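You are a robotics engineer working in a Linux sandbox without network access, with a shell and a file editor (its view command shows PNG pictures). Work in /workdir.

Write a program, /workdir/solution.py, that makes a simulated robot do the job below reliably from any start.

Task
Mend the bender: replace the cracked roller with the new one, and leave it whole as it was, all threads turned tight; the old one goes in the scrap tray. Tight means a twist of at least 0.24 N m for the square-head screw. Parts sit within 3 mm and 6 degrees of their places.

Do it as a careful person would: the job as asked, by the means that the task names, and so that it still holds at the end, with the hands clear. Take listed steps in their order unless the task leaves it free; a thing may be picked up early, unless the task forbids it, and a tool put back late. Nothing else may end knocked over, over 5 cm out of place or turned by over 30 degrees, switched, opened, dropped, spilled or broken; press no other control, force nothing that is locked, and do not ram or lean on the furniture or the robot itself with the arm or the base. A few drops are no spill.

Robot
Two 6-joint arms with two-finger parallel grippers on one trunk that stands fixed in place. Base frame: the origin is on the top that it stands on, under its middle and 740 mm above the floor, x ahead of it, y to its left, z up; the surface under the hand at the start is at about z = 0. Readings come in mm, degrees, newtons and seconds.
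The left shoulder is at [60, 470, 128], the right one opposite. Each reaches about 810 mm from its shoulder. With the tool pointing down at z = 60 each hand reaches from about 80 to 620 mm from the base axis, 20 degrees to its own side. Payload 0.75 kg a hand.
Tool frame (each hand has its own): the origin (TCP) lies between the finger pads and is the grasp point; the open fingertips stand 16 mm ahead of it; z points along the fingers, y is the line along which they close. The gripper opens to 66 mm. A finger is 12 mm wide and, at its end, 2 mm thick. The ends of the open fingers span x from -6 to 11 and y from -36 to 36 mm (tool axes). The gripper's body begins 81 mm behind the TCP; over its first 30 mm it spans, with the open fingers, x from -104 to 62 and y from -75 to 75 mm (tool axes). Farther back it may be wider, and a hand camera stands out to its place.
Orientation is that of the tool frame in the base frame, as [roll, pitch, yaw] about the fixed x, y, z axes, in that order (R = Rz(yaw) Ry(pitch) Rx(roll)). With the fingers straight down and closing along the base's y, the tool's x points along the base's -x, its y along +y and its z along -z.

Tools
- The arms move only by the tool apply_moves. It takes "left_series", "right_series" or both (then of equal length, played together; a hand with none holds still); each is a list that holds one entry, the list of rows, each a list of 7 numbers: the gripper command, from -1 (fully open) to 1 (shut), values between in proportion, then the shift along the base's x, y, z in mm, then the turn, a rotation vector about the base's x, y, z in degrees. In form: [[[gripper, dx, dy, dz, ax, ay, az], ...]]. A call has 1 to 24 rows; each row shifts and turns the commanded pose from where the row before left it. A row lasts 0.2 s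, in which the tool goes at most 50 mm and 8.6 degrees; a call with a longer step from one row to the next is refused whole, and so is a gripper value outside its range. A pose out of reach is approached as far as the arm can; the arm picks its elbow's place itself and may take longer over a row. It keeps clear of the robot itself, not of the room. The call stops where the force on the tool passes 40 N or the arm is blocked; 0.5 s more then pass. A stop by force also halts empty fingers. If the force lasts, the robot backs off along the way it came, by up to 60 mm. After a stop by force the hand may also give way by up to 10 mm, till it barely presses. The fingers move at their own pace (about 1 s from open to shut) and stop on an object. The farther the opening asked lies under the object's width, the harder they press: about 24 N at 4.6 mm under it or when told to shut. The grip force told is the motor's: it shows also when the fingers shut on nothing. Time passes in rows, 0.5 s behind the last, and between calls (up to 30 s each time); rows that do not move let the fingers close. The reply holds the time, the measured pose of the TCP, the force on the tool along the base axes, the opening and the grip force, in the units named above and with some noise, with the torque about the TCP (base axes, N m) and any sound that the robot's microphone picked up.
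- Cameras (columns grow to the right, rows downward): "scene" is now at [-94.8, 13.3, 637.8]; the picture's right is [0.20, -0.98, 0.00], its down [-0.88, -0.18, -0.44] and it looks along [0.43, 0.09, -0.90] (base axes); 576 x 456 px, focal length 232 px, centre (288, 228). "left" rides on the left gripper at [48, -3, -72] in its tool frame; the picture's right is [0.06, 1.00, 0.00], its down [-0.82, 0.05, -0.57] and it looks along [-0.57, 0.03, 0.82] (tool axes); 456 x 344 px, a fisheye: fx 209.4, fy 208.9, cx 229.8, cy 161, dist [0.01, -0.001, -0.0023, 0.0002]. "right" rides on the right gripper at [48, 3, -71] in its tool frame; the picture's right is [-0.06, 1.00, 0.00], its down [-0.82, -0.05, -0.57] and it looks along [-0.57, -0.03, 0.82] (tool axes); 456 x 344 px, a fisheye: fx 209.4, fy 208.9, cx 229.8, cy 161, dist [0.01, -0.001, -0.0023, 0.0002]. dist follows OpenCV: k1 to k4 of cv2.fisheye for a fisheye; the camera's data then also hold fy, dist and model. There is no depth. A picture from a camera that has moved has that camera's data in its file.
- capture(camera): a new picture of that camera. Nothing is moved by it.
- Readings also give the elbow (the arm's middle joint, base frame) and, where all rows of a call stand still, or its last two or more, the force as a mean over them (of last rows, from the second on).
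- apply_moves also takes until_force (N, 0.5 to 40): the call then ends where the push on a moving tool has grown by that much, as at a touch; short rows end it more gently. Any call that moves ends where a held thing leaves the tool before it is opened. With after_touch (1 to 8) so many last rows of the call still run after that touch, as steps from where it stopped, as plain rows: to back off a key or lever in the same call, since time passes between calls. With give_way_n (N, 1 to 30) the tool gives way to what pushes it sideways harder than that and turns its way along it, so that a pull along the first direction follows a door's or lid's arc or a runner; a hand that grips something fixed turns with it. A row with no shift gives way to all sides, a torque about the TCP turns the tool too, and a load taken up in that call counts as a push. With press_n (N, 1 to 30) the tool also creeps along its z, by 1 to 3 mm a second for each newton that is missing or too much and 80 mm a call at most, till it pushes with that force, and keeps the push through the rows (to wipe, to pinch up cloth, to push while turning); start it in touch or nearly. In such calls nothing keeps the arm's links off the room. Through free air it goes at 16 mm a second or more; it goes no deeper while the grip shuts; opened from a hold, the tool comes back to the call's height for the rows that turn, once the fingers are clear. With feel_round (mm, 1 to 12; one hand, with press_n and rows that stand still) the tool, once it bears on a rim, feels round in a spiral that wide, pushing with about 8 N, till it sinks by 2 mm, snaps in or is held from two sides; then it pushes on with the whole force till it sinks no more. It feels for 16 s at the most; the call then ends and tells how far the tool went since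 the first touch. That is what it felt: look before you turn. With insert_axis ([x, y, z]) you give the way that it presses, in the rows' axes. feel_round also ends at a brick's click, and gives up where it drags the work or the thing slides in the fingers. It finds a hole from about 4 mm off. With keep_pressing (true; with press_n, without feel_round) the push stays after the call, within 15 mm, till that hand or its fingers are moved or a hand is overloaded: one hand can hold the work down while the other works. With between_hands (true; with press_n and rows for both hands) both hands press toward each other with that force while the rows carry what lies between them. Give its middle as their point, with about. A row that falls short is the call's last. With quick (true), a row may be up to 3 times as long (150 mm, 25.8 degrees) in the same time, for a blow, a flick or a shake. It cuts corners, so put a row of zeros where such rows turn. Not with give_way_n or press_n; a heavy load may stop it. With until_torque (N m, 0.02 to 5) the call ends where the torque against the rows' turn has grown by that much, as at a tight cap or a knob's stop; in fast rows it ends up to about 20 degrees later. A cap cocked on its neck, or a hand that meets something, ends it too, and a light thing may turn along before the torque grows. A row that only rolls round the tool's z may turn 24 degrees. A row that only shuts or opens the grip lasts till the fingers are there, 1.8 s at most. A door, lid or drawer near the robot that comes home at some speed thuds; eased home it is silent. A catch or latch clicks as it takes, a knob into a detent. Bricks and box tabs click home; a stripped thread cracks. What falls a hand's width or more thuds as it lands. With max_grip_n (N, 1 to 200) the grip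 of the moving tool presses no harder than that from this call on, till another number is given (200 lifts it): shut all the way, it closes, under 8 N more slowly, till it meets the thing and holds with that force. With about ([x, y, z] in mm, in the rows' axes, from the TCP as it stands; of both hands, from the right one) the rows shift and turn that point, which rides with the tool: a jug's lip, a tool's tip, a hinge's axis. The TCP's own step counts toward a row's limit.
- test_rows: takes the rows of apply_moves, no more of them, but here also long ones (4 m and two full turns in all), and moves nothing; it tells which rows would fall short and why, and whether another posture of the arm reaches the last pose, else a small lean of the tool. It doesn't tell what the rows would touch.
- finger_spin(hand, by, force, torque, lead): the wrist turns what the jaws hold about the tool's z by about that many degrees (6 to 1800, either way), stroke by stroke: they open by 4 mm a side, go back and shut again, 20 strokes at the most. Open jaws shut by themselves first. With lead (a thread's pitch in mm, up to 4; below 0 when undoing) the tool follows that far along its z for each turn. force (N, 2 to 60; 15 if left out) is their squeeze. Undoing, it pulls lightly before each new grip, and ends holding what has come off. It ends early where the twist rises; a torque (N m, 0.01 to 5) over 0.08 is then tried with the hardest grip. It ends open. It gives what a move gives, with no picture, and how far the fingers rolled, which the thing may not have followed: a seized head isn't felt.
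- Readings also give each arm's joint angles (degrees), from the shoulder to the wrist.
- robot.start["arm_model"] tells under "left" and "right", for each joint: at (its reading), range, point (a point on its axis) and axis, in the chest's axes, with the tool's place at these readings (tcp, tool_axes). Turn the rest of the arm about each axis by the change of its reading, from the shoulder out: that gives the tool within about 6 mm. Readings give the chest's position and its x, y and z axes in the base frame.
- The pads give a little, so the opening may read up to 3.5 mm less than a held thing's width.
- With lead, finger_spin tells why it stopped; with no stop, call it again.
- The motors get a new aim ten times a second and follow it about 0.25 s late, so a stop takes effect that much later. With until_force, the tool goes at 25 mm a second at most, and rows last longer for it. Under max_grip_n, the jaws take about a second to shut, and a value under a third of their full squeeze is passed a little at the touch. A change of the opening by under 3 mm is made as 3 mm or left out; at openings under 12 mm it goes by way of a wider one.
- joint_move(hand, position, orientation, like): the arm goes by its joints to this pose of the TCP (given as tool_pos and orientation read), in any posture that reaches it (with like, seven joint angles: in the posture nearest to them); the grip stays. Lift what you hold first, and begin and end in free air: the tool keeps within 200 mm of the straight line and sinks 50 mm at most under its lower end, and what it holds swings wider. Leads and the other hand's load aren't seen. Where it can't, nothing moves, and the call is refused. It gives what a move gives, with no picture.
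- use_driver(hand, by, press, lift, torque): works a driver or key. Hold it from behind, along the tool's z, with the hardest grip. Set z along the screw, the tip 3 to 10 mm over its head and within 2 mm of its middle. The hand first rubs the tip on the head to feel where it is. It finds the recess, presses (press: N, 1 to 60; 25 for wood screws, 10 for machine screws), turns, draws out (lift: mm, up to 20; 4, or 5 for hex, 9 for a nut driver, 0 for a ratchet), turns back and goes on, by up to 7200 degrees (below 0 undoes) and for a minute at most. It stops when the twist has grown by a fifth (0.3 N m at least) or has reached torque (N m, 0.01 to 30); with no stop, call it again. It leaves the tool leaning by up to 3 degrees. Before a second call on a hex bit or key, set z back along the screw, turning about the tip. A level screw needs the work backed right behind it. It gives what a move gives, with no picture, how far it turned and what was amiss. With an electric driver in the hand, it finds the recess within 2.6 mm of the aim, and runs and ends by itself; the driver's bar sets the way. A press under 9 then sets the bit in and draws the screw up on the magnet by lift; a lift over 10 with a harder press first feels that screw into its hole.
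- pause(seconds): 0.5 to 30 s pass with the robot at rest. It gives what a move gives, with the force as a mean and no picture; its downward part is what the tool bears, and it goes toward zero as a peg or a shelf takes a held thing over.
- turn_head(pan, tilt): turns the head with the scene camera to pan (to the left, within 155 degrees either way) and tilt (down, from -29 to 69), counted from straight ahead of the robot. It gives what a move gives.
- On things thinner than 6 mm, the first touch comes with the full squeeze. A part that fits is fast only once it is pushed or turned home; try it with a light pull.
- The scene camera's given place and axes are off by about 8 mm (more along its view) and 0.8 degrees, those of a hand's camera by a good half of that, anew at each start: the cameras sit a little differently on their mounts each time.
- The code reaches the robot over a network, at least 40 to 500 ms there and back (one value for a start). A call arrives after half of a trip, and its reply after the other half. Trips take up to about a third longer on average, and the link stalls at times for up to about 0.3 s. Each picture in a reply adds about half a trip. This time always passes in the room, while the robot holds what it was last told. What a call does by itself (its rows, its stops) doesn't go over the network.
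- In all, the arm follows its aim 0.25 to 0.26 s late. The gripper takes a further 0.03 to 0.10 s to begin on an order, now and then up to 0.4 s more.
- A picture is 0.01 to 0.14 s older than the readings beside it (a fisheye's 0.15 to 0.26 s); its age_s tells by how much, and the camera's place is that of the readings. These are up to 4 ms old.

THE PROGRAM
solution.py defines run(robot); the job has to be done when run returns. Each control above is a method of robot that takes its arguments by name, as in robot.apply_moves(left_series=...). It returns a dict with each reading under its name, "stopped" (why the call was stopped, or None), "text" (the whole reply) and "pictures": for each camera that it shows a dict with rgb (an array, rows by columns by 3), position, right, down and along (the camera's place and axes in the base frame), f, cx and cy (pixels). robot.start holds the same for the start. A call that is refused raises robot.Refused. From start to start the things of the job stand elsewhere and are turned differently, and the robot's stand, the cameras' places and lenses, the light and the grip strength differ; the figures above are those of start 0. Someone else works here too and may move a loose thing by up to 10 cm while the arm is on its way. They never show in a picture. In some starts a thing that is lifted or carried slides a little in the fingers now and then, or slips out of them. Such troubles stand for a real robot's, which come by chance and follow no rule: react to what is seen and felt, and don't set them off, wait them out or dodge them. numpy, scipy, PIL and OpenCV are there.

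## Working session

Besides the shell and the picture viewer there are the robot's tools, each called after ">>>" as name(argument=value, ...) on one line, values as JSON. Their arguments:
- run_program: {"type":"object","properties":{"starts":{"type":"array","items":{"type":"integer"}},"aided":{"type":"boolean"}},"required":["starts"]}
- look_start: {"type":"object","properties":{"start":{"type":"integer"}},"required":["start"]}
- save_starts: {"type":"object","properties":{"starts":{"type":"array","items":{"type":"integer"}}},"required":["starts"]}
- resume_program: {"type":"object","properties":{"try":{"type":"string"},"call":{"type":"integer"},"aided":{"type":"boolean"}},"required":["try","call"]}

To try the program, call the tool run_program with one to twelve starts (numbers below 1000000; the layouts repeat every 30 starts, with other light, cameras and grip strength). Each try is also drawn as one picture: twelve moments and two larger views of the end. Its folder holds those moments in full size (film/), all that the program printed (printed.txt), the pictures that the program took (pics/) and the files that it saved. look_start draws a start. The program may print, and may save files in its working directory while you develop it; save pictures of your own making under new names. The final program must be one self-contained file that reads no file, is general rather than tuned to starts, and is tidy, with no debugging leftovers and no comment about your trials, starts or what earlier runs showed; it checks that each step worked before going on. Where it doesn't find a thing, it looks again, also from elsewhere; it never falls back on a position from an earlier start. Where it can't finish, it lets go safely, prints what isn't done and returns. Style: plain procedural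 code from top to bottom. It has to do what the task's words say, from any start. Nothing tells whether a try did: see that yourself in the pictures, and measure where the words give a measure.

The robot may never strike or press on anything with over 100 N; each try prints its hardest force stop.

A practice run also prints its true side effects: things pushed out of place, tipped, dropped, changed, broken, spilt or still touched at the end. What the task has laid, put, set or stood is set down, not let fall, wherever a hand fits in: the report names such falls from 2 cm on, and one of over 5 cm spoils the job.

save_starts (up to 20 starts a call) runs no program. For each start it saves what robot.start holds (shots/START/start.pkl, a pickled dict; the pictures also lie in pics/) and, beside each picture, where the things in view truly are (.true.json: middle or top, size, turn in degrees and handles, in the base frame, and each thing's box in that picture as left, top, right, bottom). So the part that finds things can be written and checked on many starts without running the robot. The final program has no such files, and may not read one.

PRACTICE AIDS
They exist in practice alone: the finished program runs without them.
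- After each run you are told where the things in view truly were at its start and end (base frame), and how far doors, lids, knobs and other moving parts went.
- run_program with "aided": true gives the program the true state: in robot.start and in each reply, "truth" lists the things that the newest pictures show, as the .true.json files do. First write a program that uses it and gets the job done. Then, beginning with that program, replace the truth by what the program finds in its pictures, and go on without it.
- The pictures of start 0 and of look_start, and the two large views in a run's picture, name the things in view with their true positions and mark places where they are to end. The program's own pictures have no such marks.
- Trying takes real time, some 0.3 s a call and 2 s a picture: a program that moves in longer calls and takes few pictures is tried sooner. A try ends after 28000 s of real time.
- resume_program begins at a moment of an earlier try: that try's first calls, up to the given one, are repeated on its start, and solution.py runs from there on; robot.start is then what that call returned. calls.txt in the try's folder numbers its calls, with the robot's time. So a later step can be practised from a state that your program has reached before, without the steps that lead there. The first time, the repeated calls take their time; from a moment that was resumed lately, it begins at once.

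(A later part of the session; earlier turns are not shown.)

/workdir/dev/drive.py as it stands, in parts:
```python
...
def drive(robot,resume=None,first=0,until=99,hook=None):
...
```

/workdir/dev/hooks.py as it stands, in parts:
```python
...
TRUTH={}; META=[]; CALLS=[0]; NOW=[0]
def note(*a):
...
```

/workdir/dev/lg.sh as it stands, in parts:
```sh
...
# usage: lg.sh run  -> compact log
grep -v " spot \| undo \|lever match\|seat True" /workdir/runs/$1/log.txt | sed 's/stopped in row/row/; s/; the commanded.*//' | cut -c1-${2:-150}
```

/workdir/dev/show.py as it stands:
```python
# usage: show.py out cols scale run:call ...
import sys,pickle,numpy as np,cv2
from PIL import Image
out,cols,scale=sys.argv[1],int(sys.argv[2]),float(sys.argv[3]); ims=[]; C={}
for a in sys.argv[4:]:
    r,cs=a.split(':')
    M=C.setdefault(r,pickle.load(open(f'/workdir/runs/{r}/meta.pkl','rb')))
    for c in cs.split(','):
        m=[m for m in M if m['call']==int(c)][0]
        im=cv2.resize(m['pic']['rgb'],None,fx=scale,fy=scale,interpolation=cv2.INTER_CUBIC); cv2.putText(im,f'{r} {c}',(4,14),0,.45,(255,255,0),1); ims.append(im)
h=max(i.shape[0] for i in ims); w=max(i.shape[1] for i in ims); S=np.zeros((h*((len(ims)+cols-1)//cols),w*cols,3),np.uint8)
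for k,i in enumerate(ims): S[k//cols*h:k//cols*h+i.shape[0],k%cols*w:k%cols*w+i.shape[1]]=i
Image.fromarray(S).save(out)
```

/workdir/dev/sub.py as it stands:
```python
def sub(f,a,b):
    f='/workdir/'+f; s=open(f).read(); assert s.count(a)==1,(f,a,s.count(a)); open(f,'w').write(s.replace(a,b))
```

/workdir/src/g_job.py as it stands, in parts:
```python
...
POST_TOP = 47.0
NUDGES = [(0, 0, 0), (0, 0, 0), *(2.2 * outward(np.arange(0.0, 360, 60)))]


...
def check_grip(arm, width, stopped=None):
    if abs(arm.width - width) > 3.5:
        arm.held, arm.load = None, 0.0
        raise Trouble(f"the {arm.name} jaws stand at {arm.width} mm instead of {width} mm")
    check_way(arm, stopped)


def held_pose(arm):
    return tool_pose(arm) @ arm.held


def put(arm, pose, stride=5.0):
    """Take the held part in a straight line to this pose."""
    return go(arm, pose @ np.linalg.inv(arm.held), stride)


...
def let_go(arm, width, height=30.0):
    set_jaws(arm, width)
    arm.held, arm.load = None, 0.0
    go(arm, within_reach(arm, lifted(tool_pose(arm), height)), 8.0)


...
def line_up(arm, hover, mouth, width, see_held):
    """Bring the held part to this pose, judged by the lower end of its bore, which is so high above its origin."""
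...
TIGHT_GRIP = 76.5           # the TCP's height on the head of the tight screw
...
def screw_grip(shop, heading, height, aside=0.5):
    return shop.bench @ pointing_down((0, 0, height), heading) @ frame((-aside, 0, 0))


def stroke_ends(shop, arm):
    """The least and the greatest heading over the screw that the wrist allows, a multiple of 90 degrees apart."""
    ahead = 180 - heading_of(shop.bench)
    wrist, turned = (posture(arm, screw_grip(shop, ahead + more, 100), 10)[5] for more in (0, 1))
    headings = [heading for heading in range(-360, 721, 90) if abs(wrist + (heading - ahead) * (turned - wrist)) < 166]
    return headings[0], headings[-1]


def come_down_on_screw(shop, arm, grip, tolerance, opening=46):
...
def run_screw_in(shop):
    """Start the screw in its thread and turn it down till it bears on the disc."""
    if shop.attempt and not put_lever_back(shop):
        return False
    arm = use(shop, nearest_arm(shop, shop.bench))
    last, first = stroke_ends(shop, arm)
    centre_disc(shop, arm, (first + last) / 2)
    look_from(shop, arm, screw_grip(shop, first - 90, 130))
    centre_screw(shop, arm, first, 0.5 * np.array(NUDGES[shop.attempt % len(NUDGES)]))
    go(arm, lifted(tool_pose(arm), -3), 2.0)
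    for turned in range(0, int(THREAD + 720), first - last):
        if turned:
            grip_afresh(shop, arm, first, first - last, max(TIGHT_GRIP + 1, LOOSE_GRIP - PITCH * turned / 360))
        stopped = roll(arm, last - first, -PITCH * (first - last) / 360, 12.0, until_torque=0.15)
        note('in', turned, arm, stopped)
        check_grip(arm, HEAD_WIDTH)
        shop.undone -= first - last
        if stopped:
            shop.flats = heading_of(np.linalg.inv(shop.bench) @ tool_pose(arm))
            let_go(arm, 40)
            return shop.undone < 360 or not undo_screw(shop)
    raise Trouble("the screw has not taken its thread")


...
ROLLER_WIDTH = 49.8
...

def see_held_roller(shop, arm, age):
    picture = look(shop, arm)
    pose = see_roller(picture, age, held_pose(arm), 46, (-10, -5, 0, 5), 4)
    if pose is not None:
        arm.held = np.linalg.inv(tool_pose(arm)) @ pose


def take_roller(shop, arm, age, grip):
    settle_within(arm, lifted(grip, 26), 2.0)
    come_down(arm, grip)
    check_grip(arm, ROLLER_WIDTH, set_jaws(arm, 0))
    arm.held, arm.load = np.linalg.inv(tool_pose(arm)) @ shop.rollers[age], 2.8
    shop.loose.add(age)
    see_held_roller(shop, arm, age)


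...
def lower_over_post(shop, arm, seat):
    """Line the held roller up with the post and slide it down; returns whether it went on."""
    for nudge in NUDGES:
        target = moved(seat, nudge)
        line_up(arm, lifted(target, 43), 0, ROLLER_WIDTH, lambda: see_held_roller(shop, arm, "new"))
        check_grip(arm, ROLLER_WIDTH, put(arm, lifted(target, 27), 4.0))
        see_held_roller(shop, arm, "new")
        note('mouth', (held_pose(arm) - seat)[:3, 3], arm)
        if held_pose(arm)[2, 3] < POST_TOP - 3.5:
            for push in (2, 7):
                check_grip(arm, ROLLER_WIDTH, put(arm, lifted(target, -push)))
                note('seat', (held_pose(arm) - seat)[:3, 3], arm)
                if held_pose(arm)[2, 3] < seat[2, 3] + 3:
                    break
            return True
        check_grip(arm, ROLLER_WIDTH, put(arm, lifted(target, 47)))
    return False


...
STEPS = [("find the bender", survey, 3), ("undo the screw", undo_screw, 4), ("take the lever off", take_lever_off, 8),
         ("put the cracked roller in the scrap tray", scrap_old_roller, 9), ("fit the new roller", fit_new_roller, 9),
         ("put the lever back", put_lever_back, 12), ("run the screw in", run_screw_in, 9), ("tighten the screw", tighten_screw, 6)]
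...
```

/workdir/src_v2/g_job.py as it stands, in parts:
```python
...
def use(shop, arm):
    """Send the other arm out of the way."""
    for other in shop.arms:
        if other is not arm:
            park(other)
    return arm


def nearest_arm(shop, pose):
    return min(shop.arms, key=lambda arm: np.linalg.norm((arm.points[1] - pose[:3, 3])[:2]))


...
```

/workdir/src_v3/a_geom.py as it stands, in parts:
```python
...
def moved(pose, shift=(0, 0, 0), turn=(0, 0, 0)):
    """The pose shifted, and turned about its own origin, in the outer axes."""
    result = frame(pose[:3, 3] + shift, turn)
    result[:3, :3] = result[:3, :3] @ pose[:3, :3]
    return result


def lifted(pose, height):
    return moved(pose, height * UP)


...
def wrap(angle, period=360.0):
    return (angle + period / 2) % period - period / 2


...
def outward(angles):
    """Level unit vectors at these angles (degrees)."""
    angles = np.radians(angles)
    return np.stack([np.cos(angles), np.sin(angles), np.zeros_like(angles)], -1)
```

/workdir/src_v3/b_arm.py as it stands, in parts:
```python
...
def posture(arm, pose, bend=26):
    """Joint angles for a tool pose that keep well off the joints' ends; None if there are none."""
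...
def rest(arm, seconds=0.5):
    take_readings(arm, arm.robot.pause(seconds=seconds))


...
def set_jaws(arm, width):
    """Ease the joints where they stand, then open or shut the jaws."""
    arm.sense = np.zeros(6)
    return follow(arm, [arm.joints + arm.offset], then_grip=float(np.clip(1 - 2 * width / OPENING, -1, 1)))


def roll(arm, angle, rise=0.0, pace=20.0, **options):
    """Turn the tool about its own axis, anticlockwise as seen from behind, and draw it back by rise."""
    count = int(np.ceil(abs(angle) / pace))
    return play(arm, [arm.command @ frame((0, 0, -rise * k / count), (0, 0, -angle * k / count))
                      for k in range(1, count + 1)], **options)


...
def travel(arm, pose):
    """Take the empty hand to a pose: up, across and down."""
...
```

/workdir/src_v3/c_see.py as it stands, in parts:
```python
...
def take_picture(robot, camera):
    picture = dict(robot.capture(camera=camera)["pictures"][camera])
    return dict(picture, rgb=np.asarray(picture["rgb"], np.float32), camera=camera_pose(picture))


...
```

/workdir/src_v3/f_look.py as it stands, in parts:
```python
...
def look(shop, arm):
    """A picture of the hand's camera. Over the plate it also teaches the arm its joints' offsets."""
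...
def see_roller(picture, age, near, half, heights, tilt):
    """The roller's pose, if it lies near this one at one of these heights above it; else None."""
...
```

>>> run_program(starts=[15,19,20,21,22,29], aided=true)

```text
start 15: the program ran to its end; ended at 507 s after 334 calls; force stops 0; side effects: none; picture: runs/030_start15/film.png
truly, at the start (base frame, mm): new roller middle [300.0, -274.0, 11.0], turned 122.0 degrees; bending lever middle [305.0, -50.0, 32.0], turned -90.0 degrees; cover disc middle [305.0, 45.0, 51.0], turned -90.0 degrees; square-head screw middle [305.0, 45.0, 55.0], turned -90.0 degrees; cracked roller middle [305.0, 45.0, 23.0], turned -90.0 degrees; bender scrap top [411.0, 309.0, 4.0], turned -71.0 degrees; box key middle [409.0, -300.0, 63.0], turned -78.0 degrees; scrap tray middle [411.0, 309.0, 18.0], turned -71.0 degrees; key stand middle [409.0, -300.0, 14.0], turned -78.0 degrees; leaflet middle [612.0, -133.0, 133.0], turned -85.0 degrees
truly, at the end (base frame, mm): new roller middle [305.0, 45.0, 23.0], turned 45.0 degrees; bending lever middle [305.0, -50.0, 32.0], turned -90.0 degrees; cover disc middle [306.0, 46.0, 51.0], turned -90.0 degrees; square-head screw middle [305.0, 45.0, 55.0], turned -14.0 degrees; cracked roller middle [426.0, 312.0, 15.0], turned 140.0 degrees; bender scrap top [411.0, 309.0, 4.0], turned -71.0 degrees; box key middle [409.0, -300.0, 63.0], turned -78.0 degrees; key stand middle [409.0, -300.0, 14.0], turned -78.0 degrees; scrap tray middle [411.0, 309.0, 18.0], turned -71.0 degrees
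The screw was twisted with 0.47 N m.

start 19: the program ran to its end; ended at 587 s after 365 calls; force stops 0; side effects: none; picture: runs/030_start19/film.png
truly, at the start (base frame, mm): new roller middle [295.0, -231.0, 11.0], turned -179.0 degrees; bending lever middle [305.0, -50.0, 32.0], turned -90.0 degrees; cover disc middle [305.0, 45.0, 51.0], turned -90.0 degrees; square-head screw middle [305.0, 45.0, 55.0], turned -90.0 degrees; cracked roller middle [305.0, 45.0, 23.0], turned -90.0 degrees; bender scrap top [421.0, 279.0, 4.0], turned -91.0 degrees; box key middle [404.0, -265.0, 63.0], turned -112.0 degrees; key stand middle [404.0, -265.0, 14.0], turned -112.0 degrees; scrap tray middle [421.0, 279.0, 18.0], turned -91.0 degrees; leaflet middle [633.0, 26.0, 133.0], turned -93.0 degrees
truly, at the end (base frame, mm): new roller middle [305.0, 45.0, 23.0], turned -164.0 degrees; bending lever middle [305.0, -50.0, 32.0], turned -90.0 degrees; cover disc middle [304.0, 45.0, 51.0], turned -90.0 degrees; square-head screw middle [305.0, 45.0, 55.0], turned -11.0 degrees; cracked roller middle [435.0, 274.0, 15.0], turned 150.0 degrees; bender scrap top [421.0, 279.0, 4.0], turned -91.0 degrees; box key middle [404.0, -265.0, 63.0], turned -112.0 degrees; key stand middle [404.0, -265.0, 14.0], turned -112.0 degrees; scrap tray middle [421.0, 279.0, 18.0], turned -91.0 degrees
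The screw was twisted with 0.35 N m.

start 20: the program ran to its end; ended at 466 s after 308 calls; force stops 0; side effects: none; picture: runs/030_start20/film.png
truly, at the start (base frame, mm): new roller middle [357.0, -159.0, 11.0], turned -21.0 degrees; bending lever middle [205.0, -50.0, 32.0], turned -90.0 degrees; cover disc middle [205.0, 45.0, 51.0], turned -90.0 degrees; square-head screw middle [205.0, 45.0, 55.0], turned -90.0 degrees; cracked roller middle [205.0, 45.0, 23.0], turned -90.0 degrees; bender scrap top [286.0, 218.0, 4.0], turned -112.0 degrees; box key middle [254.0, -272.0, 63.0], turned -93.0 degrees; scrap tray middle [286.0, 218.0, 18.0], turned -112.0 degrees; leaflet middle [542.0, -145.0, 133.0], turned -87.0 degrees; key stand middle [254.0, -272.0, 14.0], turned -93.0 degrees
truly, at the end (base frame, mm): new roller middle [205.0, 46.0, 23.0], turned -31.0 degrees; bending lever middle [204.0, -51.0, 32.0], turned -90.0 degrees; cover disc middle [205.0, 45.0, 51.0], turned -89.0 degrees; square-head screw middle [205.0, 45.0, 55.0], turned -30.0 degrees; cracked roller middle [296.0, 214.0, 15.0], turned 98.0 degrees; bender scrap top [286.0, 218.0, 4.0], turned -112.0 degrees; box key middle [254.0, -272.0, 63.0], turned -93.0 degrees; key stand middle [254.0, -272.0, 14.0], turned -93.0 degrees; scrap tray middle [286.0, 218.0, 18.0], turned -112.0 degrees; leaflet middle [542.0, -145.0, 133.0], turned -87.0 degrees
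The screw was twisted with 0.46 N m.

start 21: the program ran to its end; ended at 584 s after 343 calls; force stops 0; side effects: none; picture: runs/030_start21/film.png
truly, at the start (base frame, mm): new roller middle [286.0, -247.0, 11.0], turned 102.0 degrees; bending lever middle [305.0, -50.0, 32.0], turned -90.0 degrees; cover disc middle [305.0, 45.0, 51.0], turned -90.0 degrees; square-head screw middle [305.0, 45.0, 55.0], turned -90.0 degrees; cracked roller middle [305.0, 45.0, 23.0], turned -90.0 degrees; bender scrap top [254.0, 267.0, 4.0], turned -128.0 degrees; box key middle [403.0, -253.0, 63.0], turned -115.0 degrees; scrap tray middle [254.0, 267.0, 18.0], turned -128.0 degrees; key stand middle [403.0, -253.0, 14.0], turned -115.0 degrees; leaflet middle [567.0, 72.0, 133.0], turned -103.0 degrees
truly, at the end (base frame, mm): new roller middle [305.0, 45.0, 23.0], turned 15.0 degrees; bending lever middle [305.0, -51.0, 32.0], turned -90.0 degrees; cover disc middle [305.0, 45.0, 51.0], turned -90.0 degrees; square-head screw middle [305.0, 45.0, 55.0], turned -14.0 degrees; cracked roller middle [259.0, 269.0, 15.0], turned -111.0 degrees; bender scrap top [254.0, 267.0, 4.0], turned -128.0 degrees; scrap tray middle [254.0, 267.0, 18.0], turned -128.0 degrees; box key middle [403.0, -253.0, 63.0], turned -115.0 degrees; key stand middle [403.0, -253.0, 14.0], turned -115.0 degrees
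The screw was twisted with 0.43 N m.

start 22: the program ran to its end; ended at 545 s after 339 calls; force stops 0; side effects: none; picture: runs/030_start22/film.png
truly, at the start (base frame, mm): new roller middle [315.0, -331.0, 11.0], turned 42.0 degrees; bending lever middle [255.0, 0.0, 32.0], turned -90.0 degrees; cover disc middle [255.0, 95.0, 51.0], turned -90.0 degrees; square-head screw middle [255.0, 95.0, 55.0], turned -90.0 degrees; cracked roller middle [255.0, 95.0, 23.0], turned -90.0 degrees; bender scrap top [233.0, 330.0, 4.0], turned -98.0 degrees; box key middle [240.0, -205.0, 63.0], turned -76.0 degrees; leaflet middle [543.0, 109.0, 133.0], turned -78.0 degrees; scrap tray middle [233.0, 330.0, 18.0], turned -98.0 degrees; key stand middle [240.0, -205.0, 14.0], turned -76.0 degrees
truly, at the end (base frame, mm): new roller middle [255.0, 96.0, 23.0], turned -60.0 degrees; bending lever middle [255.0, -1.0, 32.0], turned -90.0 degrees; cover disc middle [255.0, 94.0, 51.0], turned -90.0 degrees; square-head screw middle [255.0, 95.0, 55.0], turned -10.0 degrees; cracked roller middle [242.0, 339.0, 15.0], turned -85.0 degrees; bender scrap top [233.0, 330.0, 4.0], turned -98.0 degrees; scrap tray middle [233.0, 330.0, 18.0], turned -98.0 degrees; box key middle [240.0, -205.0, 63.0], turned -76.0 degrees; key stand middle [240.0, -205.0, 14.0], turned -76.0 degrees; leaflet middle [543.0, 109.0, 133.0], turned -78.0 degrees
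Setback: the right hand does not reach [255.  95.  77.].
The screw was twisted with 0.42 N m.

start 29: the program ran to its end; ended at 501 s after 303 calls; force stops 0; side effects: none; picture: runs/030_start29/film.png
truly, at the start (base frame, mm): new roller middle [95.0, -91.0, 11.0], turned 127.0 degrees; bending lever middle [255.0, -50.0, 32.0], turned -90.0 degrees; cover disc middle [255.0, 45.0, 51.0], turned -90.0 degrees; square-head screw middle [255.0, 45.0, 55.0], turned -90.0 degrees; cracked roller middle [255.0, 45.0, 23.0], turned -90.0 degrees; bender scrap top [213.0, 288.0, 4.0], turned -117.0 degrees; scrap tray middle [213.0, 288.0, 18.0], turned -117.0 degrees; box key middle [300.0, -308.0, 63.0], turned -86.0 degrees; leaflet middle [604.0, -61.0, 133.0], turned -93.0 degrees; key stand middle [300.0, -308.0, 14.0], turned -86.0 degrees
truly, at the end (base frame, mm): new roller middle [255.0, 45.0, 23.0], turned 172.0 degrees; bending lever middle [254.0, -51.0, 32.0], turned -90.0 degrees; cover disc middle [254.0, 45.0, 51.0], turned -93.0 degrees; square-head screw middle [255.0, 45.0, 55.0], turned -13.0 degrees; cracked roller middle [221.0, 286.0, 15.0], turned -115.0 degrees; bender scrap top [213.0, 288.0, 4.0], turned -117.0 degrees; box key middle [300.0, -308.0, 63.0], turned -86.0 degrees; key stand middle [300.0, -308.0, 14.0], turned -86.0 degrees; scrap tray middle [213.0, 288.0, 18.0], turned -117.0 degrees
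The screw was twisted with 0.41 N m.
```

```bash
cd /workdir && for s in 19 22 20; do echo == $s; sed -n '/SNAP 6/,$p' runs/030_start$s/log.txt | sed 's/stopped in row/row/; s/; the commanded.*//' | cut -c1-130; done; grep -B6 -A3 TROUBLE runs/030_start22/log.txt | cut -c1-220
```

```text
== 19
#282 422s SNAP 6
#287 431s  see disc [-0.5 -0.8 -0. ] 0.52 0.88 err [ 0.5 -0.8 -0.5] tilt 0.0/0 screw [1. 0. 9.] 0
#299 449s flats [left [308.8  45.4  82.4] z[-0.  0.] h-179 F[ 2. -2.  1.] M-0.04 w10.9]
#310 468s flats [left [309.3  44.4  83.4] z[0.3 0.3] h-90 F[-2.  3.  0.] M0.00 w10.9]
#312 474s in 0 [left [307.7  42.6  82.2] z[0.3 0.1] h1 F[-2.  0.  6.] M0.01 w10.9] None
#318 491s in 270 [left [307.2  42.5  79.8] z[-0.1 -0.1] h1 F[ 1. -3.  0.] M0.04 w10.9] None
#324 508s in 540 [left [306.7  42.5  81. ] z[-0.1 -0.6] h1 F[ 2. -6.  3.] M0.01 w10.9] None
#329 523s in 810 [left [307.1  42.3  77.8] z[-0.4 -0.2] h1 F[ 1. -4.  0.] M0.00 w10.9] None
#334 538s in 1080 [left [305.8  42.3  78.6] z[-0.1 -0.4] h1 F[-0. -3. -0.] M-0.02 w10.9] None
#339 550s STOP apply_moves row 9 (left hand): the torque grew by the amount asked
#339 550s in 1350 [left [311.8  42.6  78.7] z[ 0.3 -0.8] h-179 F[-1.  0.  0.] M-0.12 w11.1] row 9 (left hand): the torque grew by 
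#341 553s SNAP 7
#351 565s look n 137 jump [-0.1  3.8 -0.2]
#355 573s flats [ 5. -2.  4.] [left [309.5  43.3  75.5] z[-0.2 -0. ] h91 F[0. 0. 0.] M-0.02 w10.9]
#356 574s tight [left [309.3  43.4  75.5] z[-0.2 -0. ] h88 F[0. 1. 0.] M0.19 w10.9]
#357 575s tight [left [309.2  43.5  75.5] z[-0.3  0.1] h84 F[ 0.  1. -0.] M0.25 w11.1]
#358 576s tight [left [309.   43.6  75.5] z[-0.3  0. ] h81 F[-1.  2.  0.] M0.28 w11.1]
#359 577s tight [left [308.8  43.8  75.5] z[-0.4  0.1] h77 F[-1.  2. -0.] M0.37 w11.3]
#360 578s tight [left [308.8  44.1  75.5] z[-0.5  0.1] h73 F[-0.  0.  1.] M0.33 w11.8]
#365 587s END
== 22
#259 386s SNAP 6
#264 395s look n 161 jump [-2.4  4.2 -1.9]
#264 395s  see disc [ 0.5 -1.  -0. ] 0.54 0.89 err [ 0.5 -0.  -0.5] tilt 0.0/0 screw [0. 1. 9.] 0
#275 410s flats [left [253.4  96.1  82.3] z[0.  0.4] h180 F[-2.  0.  0.] M0.03 w10.9]
#284 425s flats [left [253.5  96.   83.6] z[-0.  -0.3] h-90 F[ 2. -4. -0.] M0.03 w10.9]
#286 431s in 0 [left [251.7  94.1  82. ] z[ 0.3 -0.2] h1 F[-1. -2. 12.] M0.03 w10.9] None
#292 448s in 270 [left [249.8  94.   81.1] z[ 0.3 -0. ] h0 F[-1. -3.  2.] M0.04 w10.9] None
#297 463s in 540 [left [250.4  93.8  80.4] z[-0.1  0.2] h0 F[-1. -2.  5.] M0.08 w10.9] None
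#302 480s in 810 [left [249.8  93.9  79.7] z[0.2 0.2] h0 F[ 1. -6.  3.] M0.04 w10.9] None
#308 496s in 1080 [left [250.9  94.   77.8] z[0.1 0.4] h0 F[ 1. -5.  4.] M0.01 w10.9] None
#313 509s STOP apply_moves row 8 (left hand): the torque grew by the amount asked
#313 509s in 1350 [left [257.3  94.6  79.1] z[ 0.7 -0.8] h-175 F[-1. -0.  0.] M-0.15 w10.9] row 8 (left hand): the torque grew by 
#315 512s SNAP 7
#325 525s look n 121 jump [-0.6  3.1 -0.1]
#329 532s flats [-1. -1.  7.] [left [252.9  95.   76.7] z[-0.1  0.4] h95 F[0. 1. 0.] M0.02 w10.9]
#330 533s tight [left [252.8  95.   76.7] z[-0.1  0.4] h92 F[ 2. -2.  5.] M0.19 w10.9]
#331 534s tight [left [252.7  94.9  76.7] z[-0.1  0.4] h89 F[ 2. -3.  2.] M0.27 w10.9]
#332 535s tight [left [252.6  94.9  76.7] z[-0.2  0.4] h85 F[ 1. -3.  2.] M0.32 w10.9]
#333 536s tight [left [252.4  94.9  76.7] z[-0.2  0.3] h81 F[ 1. -2.  1.] M0.34 w10.9]
#334 536s tight [left [252.5  95.   76.7] z[-0.2  0.3] h78 F[ 0. -3.  1.] M0.44 w11.2]
#339 545s END
== 20
#229 326s SNAP 6
#235 335s  see disc [ 0.3 -0.7 -0. ] 0.49 0.72 err [ 0.3 -0.7 -0.5] tilt 0.0/0 screw [0. 0. 9.] 0
#248 353s flats [left [209.6  48.5  82.5] z[-0.1 -0.2] h-180 F[-1.  2.  0.] M-0.03 w10.9]
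#257 366s flats [left [209.4  48.3  83.4] z[0.1 0.2] h-90 F[ 1. -2.  1.] M-0.04 w10.9]
#259 372s in 0 [left [208.9  46.7  82.6] z[-0.1 -0.2] h1 F[-1. -2.  7.] M0.07 w10.9] None
#264 386s in 270 [left [207.4  46.8  80.7] z[-0.3 -0.2] h0 F[-1. -4. -0.] M0.02 w10.9] None
#269 400s in 540 [left [208.1  46.7  80.9] z[-0.4 -0. ] h1 F[ 0. -4.  0.] M0.05 w10.9] None
#274 413s in 810 [left [207.2  46.5  79.7] z[-0.1 -0.4] h0 F[-1. -3. -3.] M0.02 w10.9] None
#280 428s in 1080 [left [207.8  46.5  78.1] z[-0.4 -0. ] h0 F[-0. -3. -3.] M0.01 w10.9] None
#285 439s STOP apply_moves row 11 (left hand): the torque grew by the amount asked
#285 439s in 1350 [left [211.2  46.2  78.3] z[-0.  -0.8] h158 F[0. 1. 2.] M-0.24 w10.9] row 11 (left hand): the torque grew by the
#287 442s SNAP 7
#300 456s flats [ 0.  0. -1.] [left [210.2  48.   75.1] z[-0.1  0.2] h158 F[ 2. -4.  1.] M0.00 w10.9]
#301 457s tight [left [210.2  47.8  75.1] z[-0.1  0.1] h155 F[ 1. -4.  2.] M0.29 w10.9]
#302 458s tight [left [210.2  47.7  75.1] z[-0.1  0.1] h152 F[ 1. -5.  2.] M0.40 w10.9]
#303 459s tight [left [210.   47.5  75.1] z[-0.1  0.1] h148 F[ 2. -6.  2.] M0.46 w10.9]
#308 466s END
#136 220s spot old [241. 345.   0.] 0.0
#137 220s spot new [ 312. -336.    0.] 0.0
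#142 229s  see new [  65.6 -422.9    1.1] 0.77 0.77 err [5.6 3.1 1.1] tilt 0.3/0
#145 232s  see new [  65.6 -423.3    2. ] 0.62 0.78 err [5.3 2.7 2. ] tilt 1.3/0
#151 241s  see new [  68.5 -424.2    0.5] 0.37 0.57 err [6.  2.4 0.4] tilt 8.2/0
#157 252s  see new [-1.2  0.2 72.5] 0.43 0.90 err [-0.2  0.2  1.5] tilt 7.1/7
#157 252s TROUBLE the right hand does not reach [255.  95.  77.] ['fit_new_roller:540', 'lower_over_post:511', 'line_up:53', 'settle:167', 'way_through:143']
#158 256s STOP apply_moves stopped in row 10 (right hand): the force on the tool changed by as much as was asked; the commanded pose now lies on the row's line, as far along as the tool got
#164 265s spot tray [240.5 340.6   0. ] 80.0
#165 265s spot key [ 235.9 -210.     0. ] 105.0
```

```bash
cd /workdir && sed -n '/SNAP 4/,/SNAP 5/p' runs/030_start22/log.txt | sed 's/stopped in row/row/; s/; the commanded.*//' | cut -c1-150; for s in 15 19 20 21 29; do echo == $s; sed -n '/SNAP 2/,/SNAP 6/p' runs/030_start$s/log.txt | grep -v "spot\|lever match\|see disc\|look n" | sed 's/stopped in row/row/; s/; the commanded.*//' | grep "SNAP\|TROUBLE\|STOP\|mouth\|seat\|down\|see new" | cut -c1-130; done
```

```text
#133 220s SNAP 4
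#134 220s spot tray [240.5 340.6   0. ] 80.0
#135 220s spot key [ 236.7 -212.9    0. ] 105.0
#136 220s spot old [241. 345.   0.] 0.0
#137 220s spot new [ 312. -336.    0.] 0.0
#142 229s  see new [  65.6 -422.9    1.1] 0.77 0.77 err [5.6 3.1 1.1] tilt 0.3/0
#145 232s  see new [  65.6 -423.3    2. ] 0.62 0.78 err [5.3 2.7 2. ] tilt 1.3/0
#151 241s  see new [  68.5 -424.2    0.5] 0.37 0.57 err [6.  2.4 0.4] tilt 8.2/0
#157 252s  see new [-1.2  0.2 72.5] 0.43 0.90 err [-0.2  0.2  1.5] tilt 7.1/7
#157 252s TROUBLE the right hand does not reach [255.  95.  77.] ['fit_new_roller:540', 'lower_over_post:511', 'line_up:53', 'settle:167', 'way_throug
#158 256s STOP apply_moves row 10 (right hand): the force on the tool changed by as much as was asked
#164 265s spot tray [240.5 340.6   0. ] 80.0
#165 265s spot key [ 235.9 -210.     0. ] 105.0
#166 265s spot old [241. 345.   0.] 0.0
#167 265s spot new [262. 100.   0.] 0.0
#171 273s look n 126 jump [ 3.4  0.3 -0.4]
#171 273s  see new [ 0.5  0.4 14.1] 0.81 0.86 err [ 0.6 -0.5  2.1] tilt 0.8/0
#175 277s  see new [ 0.2  0.8 14.1] 0.81 0.88 err [ 0.1 -0.2  2.1] tilt 0.2/0
#176 278s SNAP 5
== 15
#63 116s SNAP 2
#102 167s SNAP 3
#132 206s down [424.6 314.2   4.2] [left [420.7 312.8  27.3] z[2.9 1. ] h20 F[-2.  1.  7.] M0.04 w49.7]
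#138 216s SNAP 4
#146 224s  see new [ -11.4 -317.6   -0.5] 0.87 0.80 err [-6.5  1.4 -0.5] tilt 0.5/0
#149 227s  see new [ -10.3 -318.9    1.2] 0.72 0.89 err [-5.5  0.2  1.2] tilt 0.8/0
#155 235s  see new [ -10.  -320.2    1.9] 0.62 0.92 err [-5.  -1.1  1.9] tilt 0.5/0
#160 243s  see new [-121.   -47.6   19.9] 0.60 0.86 err [ 1.7  1.6 -0.1] tilt 2.2/1
#162 246s down [190.   -0.1   0.3] [right [192.2   1.7  22.6] z[-1.7  1.2] h-135 F[-0.  1. 11.] M-0.06 w48.0]
#175 261s  see new [-120.3  -48.8   -1.6] 0.92 0.88 err [ 1.7  0.4 -1.6] tilt 1.0/0
#179 265s  see new [-120.7  -48.    -0.6] 0.82 0.89 err [ 0.9  1.3 -0.6] tilt 2.3/0
#185 273s  see new [-121.8  -47.7    0.6] 0.67 0.89 err [0.  1.5 0.6] tilt 1.4/0
#190 280s  see new [-1.7  1.9 61.7] 0.62 0.93 err [-1.7 -0.1  0.7] tilt 0.2/1
#193 283s  see new [ 1.2  1.9 56.4] 0.63 0.90 err [-0.7 -0.1  1.4] tilt 0.3/1
#196 286s  see new [-0.2 -0.5 48.9] 0.65 0.84 err [-0.1  0.5  0.9] tilt 0.1/2
#199 288s  see new [-0.2  0.2 40.4] 0.64 0.92 err [-0.2  0.2  1.4] tilt 0.2/2
#199 288s mouth [-0.2  0.2 28.4] [left [311.3  46.9  66.7] z[-1.1  1. ] h150 F[ 0.  0. -0.] M-0.01 w48.0]
#200 290s seat [-0.7  0.8  3.8] [left [310.8  47.5  42.2] z[-1.  1.] h150 F[-2.  3.  6.] M0.00 w48.0]
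#201 292s seat [-0.5  0.4  1.5] [left [311.1  47.2  39.8] z[-1.1  0.9] h150 F[-3.  7. 12.] M-0.02 w48.0]
#205 296s  see new [-0.2 -0.5 12.3] 0.74 0.89 err [-0.1 -0.2  0.3] tilt 1.3/0
#205 296s SNAP 5
#250 355s SNAP 6
== 19
#65 127s SNAP 2
#103 183s SNAP 3
#131 224s down [433.2 275.8   3.4] [left [433.8 275.8  26.5] z[1.4 2. ] h30 F[-0. -0.  6.] M0.00 w49.8]
#137 234s SNAP 4
#145 243s  see new [ -15.2 -275.4   -2.3] 0.86 0.81 err [-5.3  0.6 -2.3] tilt 0.1/0
#149 247s  see new [ -14.7 -276.5    0.4] 0.75 0.79 err [-4.5 -0.3  0.4] tilt 1.7/0
#156 258s  see new [ -14.9 -277.2    0.8] 0.57 0.82 err [-4.6 -1.1  0.7] tilt 1.8/0
#161 267s  see new [ 3.   2.2 60.9] 0.63 0.82 err [ 1.2 -1.   1.9] tilt 1.3/2
#164 271s  see new [ 1.3 -1.4 51.1] 0.58 0.82 err [ 1.3 -0.3  2.1] tilt 0.5/2
#167 274s  see new [-1.2 -0.2 52.3] 0.60 0.81 err [ 0.9 -0.2  2.3] tilt 0.2/1
#170 278s  see new [ 0.5  0.1 61.6] 0.61 0.78 err [ 0.5 -0.9  1.6] tilt 0.2/2
#173 281s  see new [ 0.3 -0.  46.7] 0.59 0.81 err [ 1.2 -0.1  1.7] tilt 0.4/2
#173 281s mouth [ 0.3 -0.  34.7] [right [307.2  46.7  67.9] z[ 2.  -0.7] h-45 F[ 3.  5. -1.] M-0.05 w49.8]
#177 286s  see new [-0.5 -1.1 49.9] 0.59 0.79 err [ 1.5 -1.   1.9] tilt 0.4/2
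#180 290s  see new [-0.7  0.4 54.9] 0.61 0.81 err [ 1.3 -0.6  1.9] tilt 0.3/1
#183 293s  see new [ 0.4  0.1 46.7] 0.57 0.79 err [ 1.2 -0.9  1.7] tilt 0.8/2
#183 293s mouth [ 0.4  0.1 34.7] [right [307.2  47.   67.9] z[ 1.7 -0.6] h-45 F[2. 6. 5.] M-0.04 w49.8]
#187 298s  see new [ 3.7 -1.3 56.2] 0.60 0.76 err [ 0.6 -1.3  2.2] tilt 0.5/2
#190 302s  see new [ 0.7  0.3 54.1] 0.60 0.79 err [ 0.6 -0.7  2.1] tilt 0.2/2
#193 305s  see new [ 2.4  0.  53.8] 0.62 0.76 err [ 1.3 -1.   1.8] tilt 0.2/1
#196 308s  see new [ 2.4  2.3 48.8] 0.62 0.79 err [ 0.4 -0.9  1.8] tilt 0.9/2
#196 308s mouth [ 2.4  2.3 36.8] [right [309.5  48.7  70.2] z[1.  0.5] h-45 F[ 5. 10.  1.] M0.02 w49.8]
#200 314s  see new [ 1.3  2.8 57.8] 0.62 0.78 err [ 1.3 -0.2  1.8] tilt 0.3/1
#203 317s  see new [ 0.9  1.8 48.6] 0.62 0.75 err [ 0.8 -0.4  2.6] tilt 0.8/2
#203 317s mouth [ 0.8  1.8 36.6] [right [307.8  48.3  69.8] z[1.2 0.4] h-45 F[3. 7. 0.] M-0.05 w49.8]
#207 322s  see new [-0.3  2.6 54.4] 0.62 0.81 err [ 0.7 -0.5  2.4] tilt 0.2/1
#210 325s  see new [-1.3  2.3 54. ] 0.63 0.79 err [ 0.6 -0.6  2. ] tilt 0.4/2
#213 328s  see new [-1.3  3.1 48.7] 0.63 0.79 err [ 0.6 -1.   1.7] tilt 1.0/2
#213 328s mouth [-1.4  3.1 36.7] [right [305.8  49.6  70. ] z[0.8 0.4] h-45 F[4. 9. 1.] M-0.01 w49.8]
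#217 333s  see new [-1.  -0.5 53.4] 0.61 0.82 err [ 1.  -0.5  2.4] tilt 0.3/2
#220 337s  see new [-1.7 -0.8 55.1] 0.61 0.79 err [ 1.3 -0.8  2.1] tilt 0.1/1
#223 340s  see new [-2.4  1.7 48.7] 0.62 0.78 err [ 0.4 -0.5  2.7] tilt 1.0/2
#223 340s mouth [-2.5  1.7 36.7] [right [304.5  48.2  70. ] z[1.1 0.5] h-45 F[4. 8. 2.] M0.00 w49.8]
#227 345s  see new [-1.9 -1.4 57.8] 0.62 0.79 err [ 1.1 -0.4  1.8] tilt 0.1/1
#230 348s  see new [ 0.3 -0.5 40.9] 0.59 0.79 err [ 0.3 -0.7  1.9] tilt 0.7/2
#230 348s mouth [ 0.3 -0.5 28.9] [right [307.5  45.9  62.3] z[1.  0.3] h-45 F[ 6. 12. -2.] M0.02 w49.8]
#231 351s seat [ 0.9 -0.1  7.1] [right [308.   46.1  40.5] z[1.5 0.7] h-45 F[1. 1. 2.] M-0.03 w49.8]
#232 352s seat [1.  0.1 2.3] [right [308.   46.3  35.7] z[1.6 0.8] h-45 F[-0. -5.  1.] M0.03 w49.8]
#236 357s  see new [ 0.1 -0.5 13.9] 0.79 0.86 err [ 0.2 -0.5  1.9] tilt 0.7/0
#236 357s SNAP 5
#282 422s SNAP 6
== 20
#64 117s SNAP 2
#101 165s SNAP 3
#128 201s down [296.7 218.1   5.5] [left [296.4 218.3  30.5] z[ 0.2 -0.7] h-20 F[-3.  1. 12.] M0.04 w49.6]
#135 212s SNAP 4
#143 221s  see new [ 150.9 -205.1    1. ] 0.81 0.67 err [-1.1 -1.   1. ] tilt 0.7/0
#146 224s  see new [ 151.1 -206.2    2.5] 0.71 0.72 err [-1.  -2.1  2.5] tilt 0.9/0
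#152 231s  see new [ 151.1 -206.1    2.2] 0.65 0.64 err [-0.7 -1.9  2.2] tilt 1.6/0
#156 238s  see new [ 2.  -1.3 61. ] 0.65 0.88 err [ 0.9 -1.3  2. ] tilt 0.9/2
#160 243s  see new [ 0.  -0.9 55.1] 0.65 0.82 err [ 1.  -0.9  2.1] tilt 0.1/1
#163 246s  see new [ 0.5 -0.4 39.6] 0.62 0.81 err [ 1.3 -1.1  2.6] tilt 2.3/4
#163 246s mouth [ 0.5 -0.4 27.6] [right [206.5  51.5  62.6] z[-0.1 -0. ] h-45 F[1. 0. 0.] M0.00 w47.9]
#164 247s seat [1.3 0.1 2.3] [right [207.8  51.4  37.4] z[-1.5  1.7] h-45 F[ 0.  1. 12.] M-0.01 w47.9]
#168 252s  see new [ 0.8  0.  14. ] 0.78 0.82 err [ 0.7 -0.9  2. ] tilt 0.5/0
#168 252s SNAP 5
#229 326s SNAP 6
== 21
#64 130s SNAP 2
#102 187s SNAP 3
#128 227s down [257.1 273.6   3.3] [left [259.1 271.   24.2] z[-0.   1.5] h129 F[-3.  2. 14.] M0.00 w49.8]
#134 234s SNAP 4
#143 244s  see new [ -25.9 -288.6   -1.6] 0.88 0.94 err [-6.7  3.3 -1.6] tilt 1.3/0
#146 248s  see new [ -92.1 -283.5    1.6] 0.79 0.87 err [-6.9  3.5  1.6] tilt 0.9/0
#151 254s  see new [ -92.2 -280.    -0. ] 0.93 0.98 err [-7.2  6.9 -0. ] tilt 0.3/0
#154 258s  see new [ -91.9 -279.8    1.1] 0.82 0.97 err [-7.   7.2  1.1] tilt 0.8/0
#160 267s  see new [ -92.4 -280.     2.1] 0.58 0.86 err [-7.4  6.1  2.1] tilt 0.6/0
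#165 276s  see new [-2.6  1.2 62.1] 0.63 0.96 err [-2.2  0.4  1.1] tilt 3.3/1
#168 280s  see new [-0.1 -0.3 49.5] 0.61 0.96 err [-0.9 -0.2  0.5] tilt 1.2/2
#171 283s  see new [-0.1 -0.  37.3] 0.65 0.96 err [-0.2  0.   1.3] tilt 0.3/1
#171 283s mouth [-0.1 -0.  25.3] [right [308.3  46.4  59.6] z[-0.6  0.6] h152 F[ 6. 11. -3.] M0.01 w47.9]
#172 286s seat [-0.7  0.6  1.4] [right [307.6  46.9  35.7] z[-0.5  1.2] h151 F[1. 3. 3.] M-0.02 w47.9]
#177 292s  see new [-0.2 -0.4 11.8] 0.76 0.86 err [-0.2 -0.2 -0.2] tilt 0.9/0
#177 292s SNAP 5
#222 355s SNAP 6
== 29
#64 125s SNAP 2
#102 180s SNAP 3
#129 219s down [225.1 290.1   2. ] [left [226.7 287.7  24.8] z[0.3 1. ] h125 F[-1. -0.  4.] M0.02 w49.7]
#135 226s SNAP 4
#143 234s  see new [-162.3 -135.5   -2.5] 0.80 0.96 err [-2.3  0.7 -2.5] tilt 0.8/0
#147 239s  see new [-161.2 -136.4    0.5] 0.77 0.91 err [-1.2 -0.1  0.5] tilt 1.2/0
#153 247s  see new [-161.6 -137.2    1.1] 0.58 0.82 err [-0.5 -1.1  1.1] tilt 1.0/0
#157 254s  see new [ 1.3 -0.7 59.6] 0.60 0.84 err [ 0.3 -0.7  1.6] tilt 0.3/0
#160 258s  see new [-0.2 -1.3 53.3] 0.60 0.92 err [-0.2 -0.2  1.3] tilt 0.5/1
#164 263s  see new [-0.2  0.5 56.5] 0.59 0.82 err [ 0.7 -0.6  2.5] tilt 0.6/0
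#169 268s  see new [ 0.5 -0.5 39.7] 0.54 0.86 err [ 0.5 -0.4  1.7] tilt 0.7/1
#169 268s mouth [ 0.5 -0.5 27.7] [right [261.6  48.6  61.7] z[-0.4 -0. ] h-45 F[ 0.  1. -0.] M-0.02 w49.2]
#170 270s seat [ 1.  -0.4  1.5] [right [262.2  48.6  35.5] z[-0.5  0.5] h-45 F[ 2.  1. 11.] M-0.01 w49.2]
#175 276s  see new [ 0.4  0.1 13.2] 0.76 0.83 err [0.3 0.1 1.2] tilt 0.4/0
#175 276s SNAP 5
#218 337s SNAP 6
```

```bash
cd /workdir && python3 - <<'E'
exec(open('dev/sub.py').read())
sub('src/g_job.py',"""NUDGES = [(0, 0, 0), (0, 0, 0), *(2.2 * outward(np.arange(0.0, 360, 60)))]
""","""STAR = np.vstack([np.zeros(3), outward(np.array([0.0, 180, 60, 240, 120, 300]))])       # a place, and ways to try from it
""")
sub('src/g_job.py',"0.5 * np.array(NUDGES[shop.attempt % len(NUDGES)])","1.1 * STAR[max(0, shop.attempt - 1) % len(STAR)]")
sub('src/g_job.py',"""    for nudge in NUDGES:
        target = moved(seat, nudge)
        line_up(arm, lifted(target, 43), 0, ROLLER_WIDTH, lambda: see_held_roller(shop, arm, "new"))
        check_grip(arm, ROLLER_WIDTH, put(arm, lifted(target, 27), 4.0))
        see_held_roller(shop, arm, "new")
""","""    for nudge in STAR:
        target = moved(seat, 2 * nudge)
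        if posture(arm, lifted(target, 47) @ np.linalg.inv(arm.held), 14) is None:
            break
        line_up(arm, lifted(target, 43), 0, ROLLER_WIDTH, lambda: see_held_roller(shop, arm, "new"))
        for slide in STAR:
            check_grip(arm, ROLLER_WIDTH, put(arm, moved(target, 3 * slide + 26 * UP), 4.0))
            note('slide', (held_pose(arm) - seat)[:3, 3], arm)
            if held_pose(arm)[2, 3] < POST_TOP - 4.5:
                break
        see_held_roller(shop, arm, "new")
""")
sub('src/g_job.py',"""def see_held_roller(shop, arm, age):
    picture = look(shop, arm)
    pose = see_roller(picture, age, held_pose(arm), 46, (-10, -5, 0, 5), 4)
""","""def see_held_roller(shop, arm, age, tilt=4.0):
    picture = look(shop, arm)
    pose = see_roller(picture, age, held_pose(arm), 46, (-10, -5, 0, 5), tilt)
""")
sub('src/g_job.py',"""    shop.loose.add(age)
    see_held_roller(shop, arm, age)
""","""    shop.loose.add(age)
    see_held_roller(shop, arm, age, 0.5)
""")
E
cat >> dev/drive.py <<'E'
def breakaway(shop):
    arm = use(shop, nearest_arm(shop, shop.bench))
    middle = np.mean(stroke_ends(shop, arm))
    heading = middle + wrap(shop.flats - middle, 90)
    travel(arm, screw_grip(shop, heading - 12, 105))
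    for _ in range(4):
        roll(arm, 3); note('free',arm)
    come_down_on_screw(shop, arm, screw_grip(shop, heading, TIGHT_GRIP + 0.5, 1.5), 0.8)
    set_jaws(arm, 0)
    for _ in range(20):
        roll(arm, 2); rest(arm); take_picture(shop.robot,arm.name); note('back',arm,TRUTH['square-head screw'])
    let_go(arm,40); return True
E
cat > solution.py <<'E'
exec(open('/workdir/dev/drive.py').read())
STEPS.append(('brk',breakaway,1))
def run(robot): drive(robot,resume='030_start19',first=4)
E
python3 dev/show.py pics/v1.png 2 1.3 030_start22:151,157
```

```text
(no output)
```

>>> resume_program(try="030_start19", call=137, aided=true)

```text
start 19: the program ran to its end; ended at 678 s after 308 calls; force stops 0; side effects: none; picture: runs/031_start19/film.png
truly, at the start (base frame, mm): new roller middle [295.0, -231.0, 11.0], turned -179.0 degrees; bending lever middle [305.0, -50.0, 32.0], turned -90.0 degrees; cover disc middle [305.0, 45.0, 51.0], turned -90.0 degrees; square-head screw middle [305.0, 45.0, 55.0], turned -90.0 degrees; cracked roller middle [305.0, 45.0, 23.0], turned -90.0 degrees; bender scrap top [421.0, 279.0, 4.0], turned -91.0 degrees; box key middle [404.0, -265.0, 63.0], turned -112.0 degrees; key stand middle [404.0, -265.0, 14.0], turned -112.0 degrees; scrap tray middle [421.0, 279.0, 18.0], turned -91.0 degrees; leaflet middle [633.0, 26.0, 133.0], turned -93.0 degrees
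truly, at the end (base frame, mm): new roller middle [305.0, 45.0, 23.0], turned -134.0 degrees; bending lever middle [305.0, -51.0, 32.0], turned -90.0 degrees; cover disc middle [305.0, 46.0, 51.0], turned -88.0 degrees; square-head screw middle [305.0, 45.0, 55.0], turned 24.0 degrees; cracked roller middle [435.0, 274.0, 15.0], turned 150.0 degrees; bender scrap top [421.0, 279.0, 4.0], turned -91.0 degrees; box key middle [404.0, -265.0, 63.0], turned -112.0 degrees; key stand middle [404.0, -265.0, 14.0], turned -112.0 degrees; scrap tray middle [421.0, 279.0, 18.0], turned -91.0 degrees
The screw was twisted with 0.29 N m.
The screw was twisted with 0.34 N m.
```

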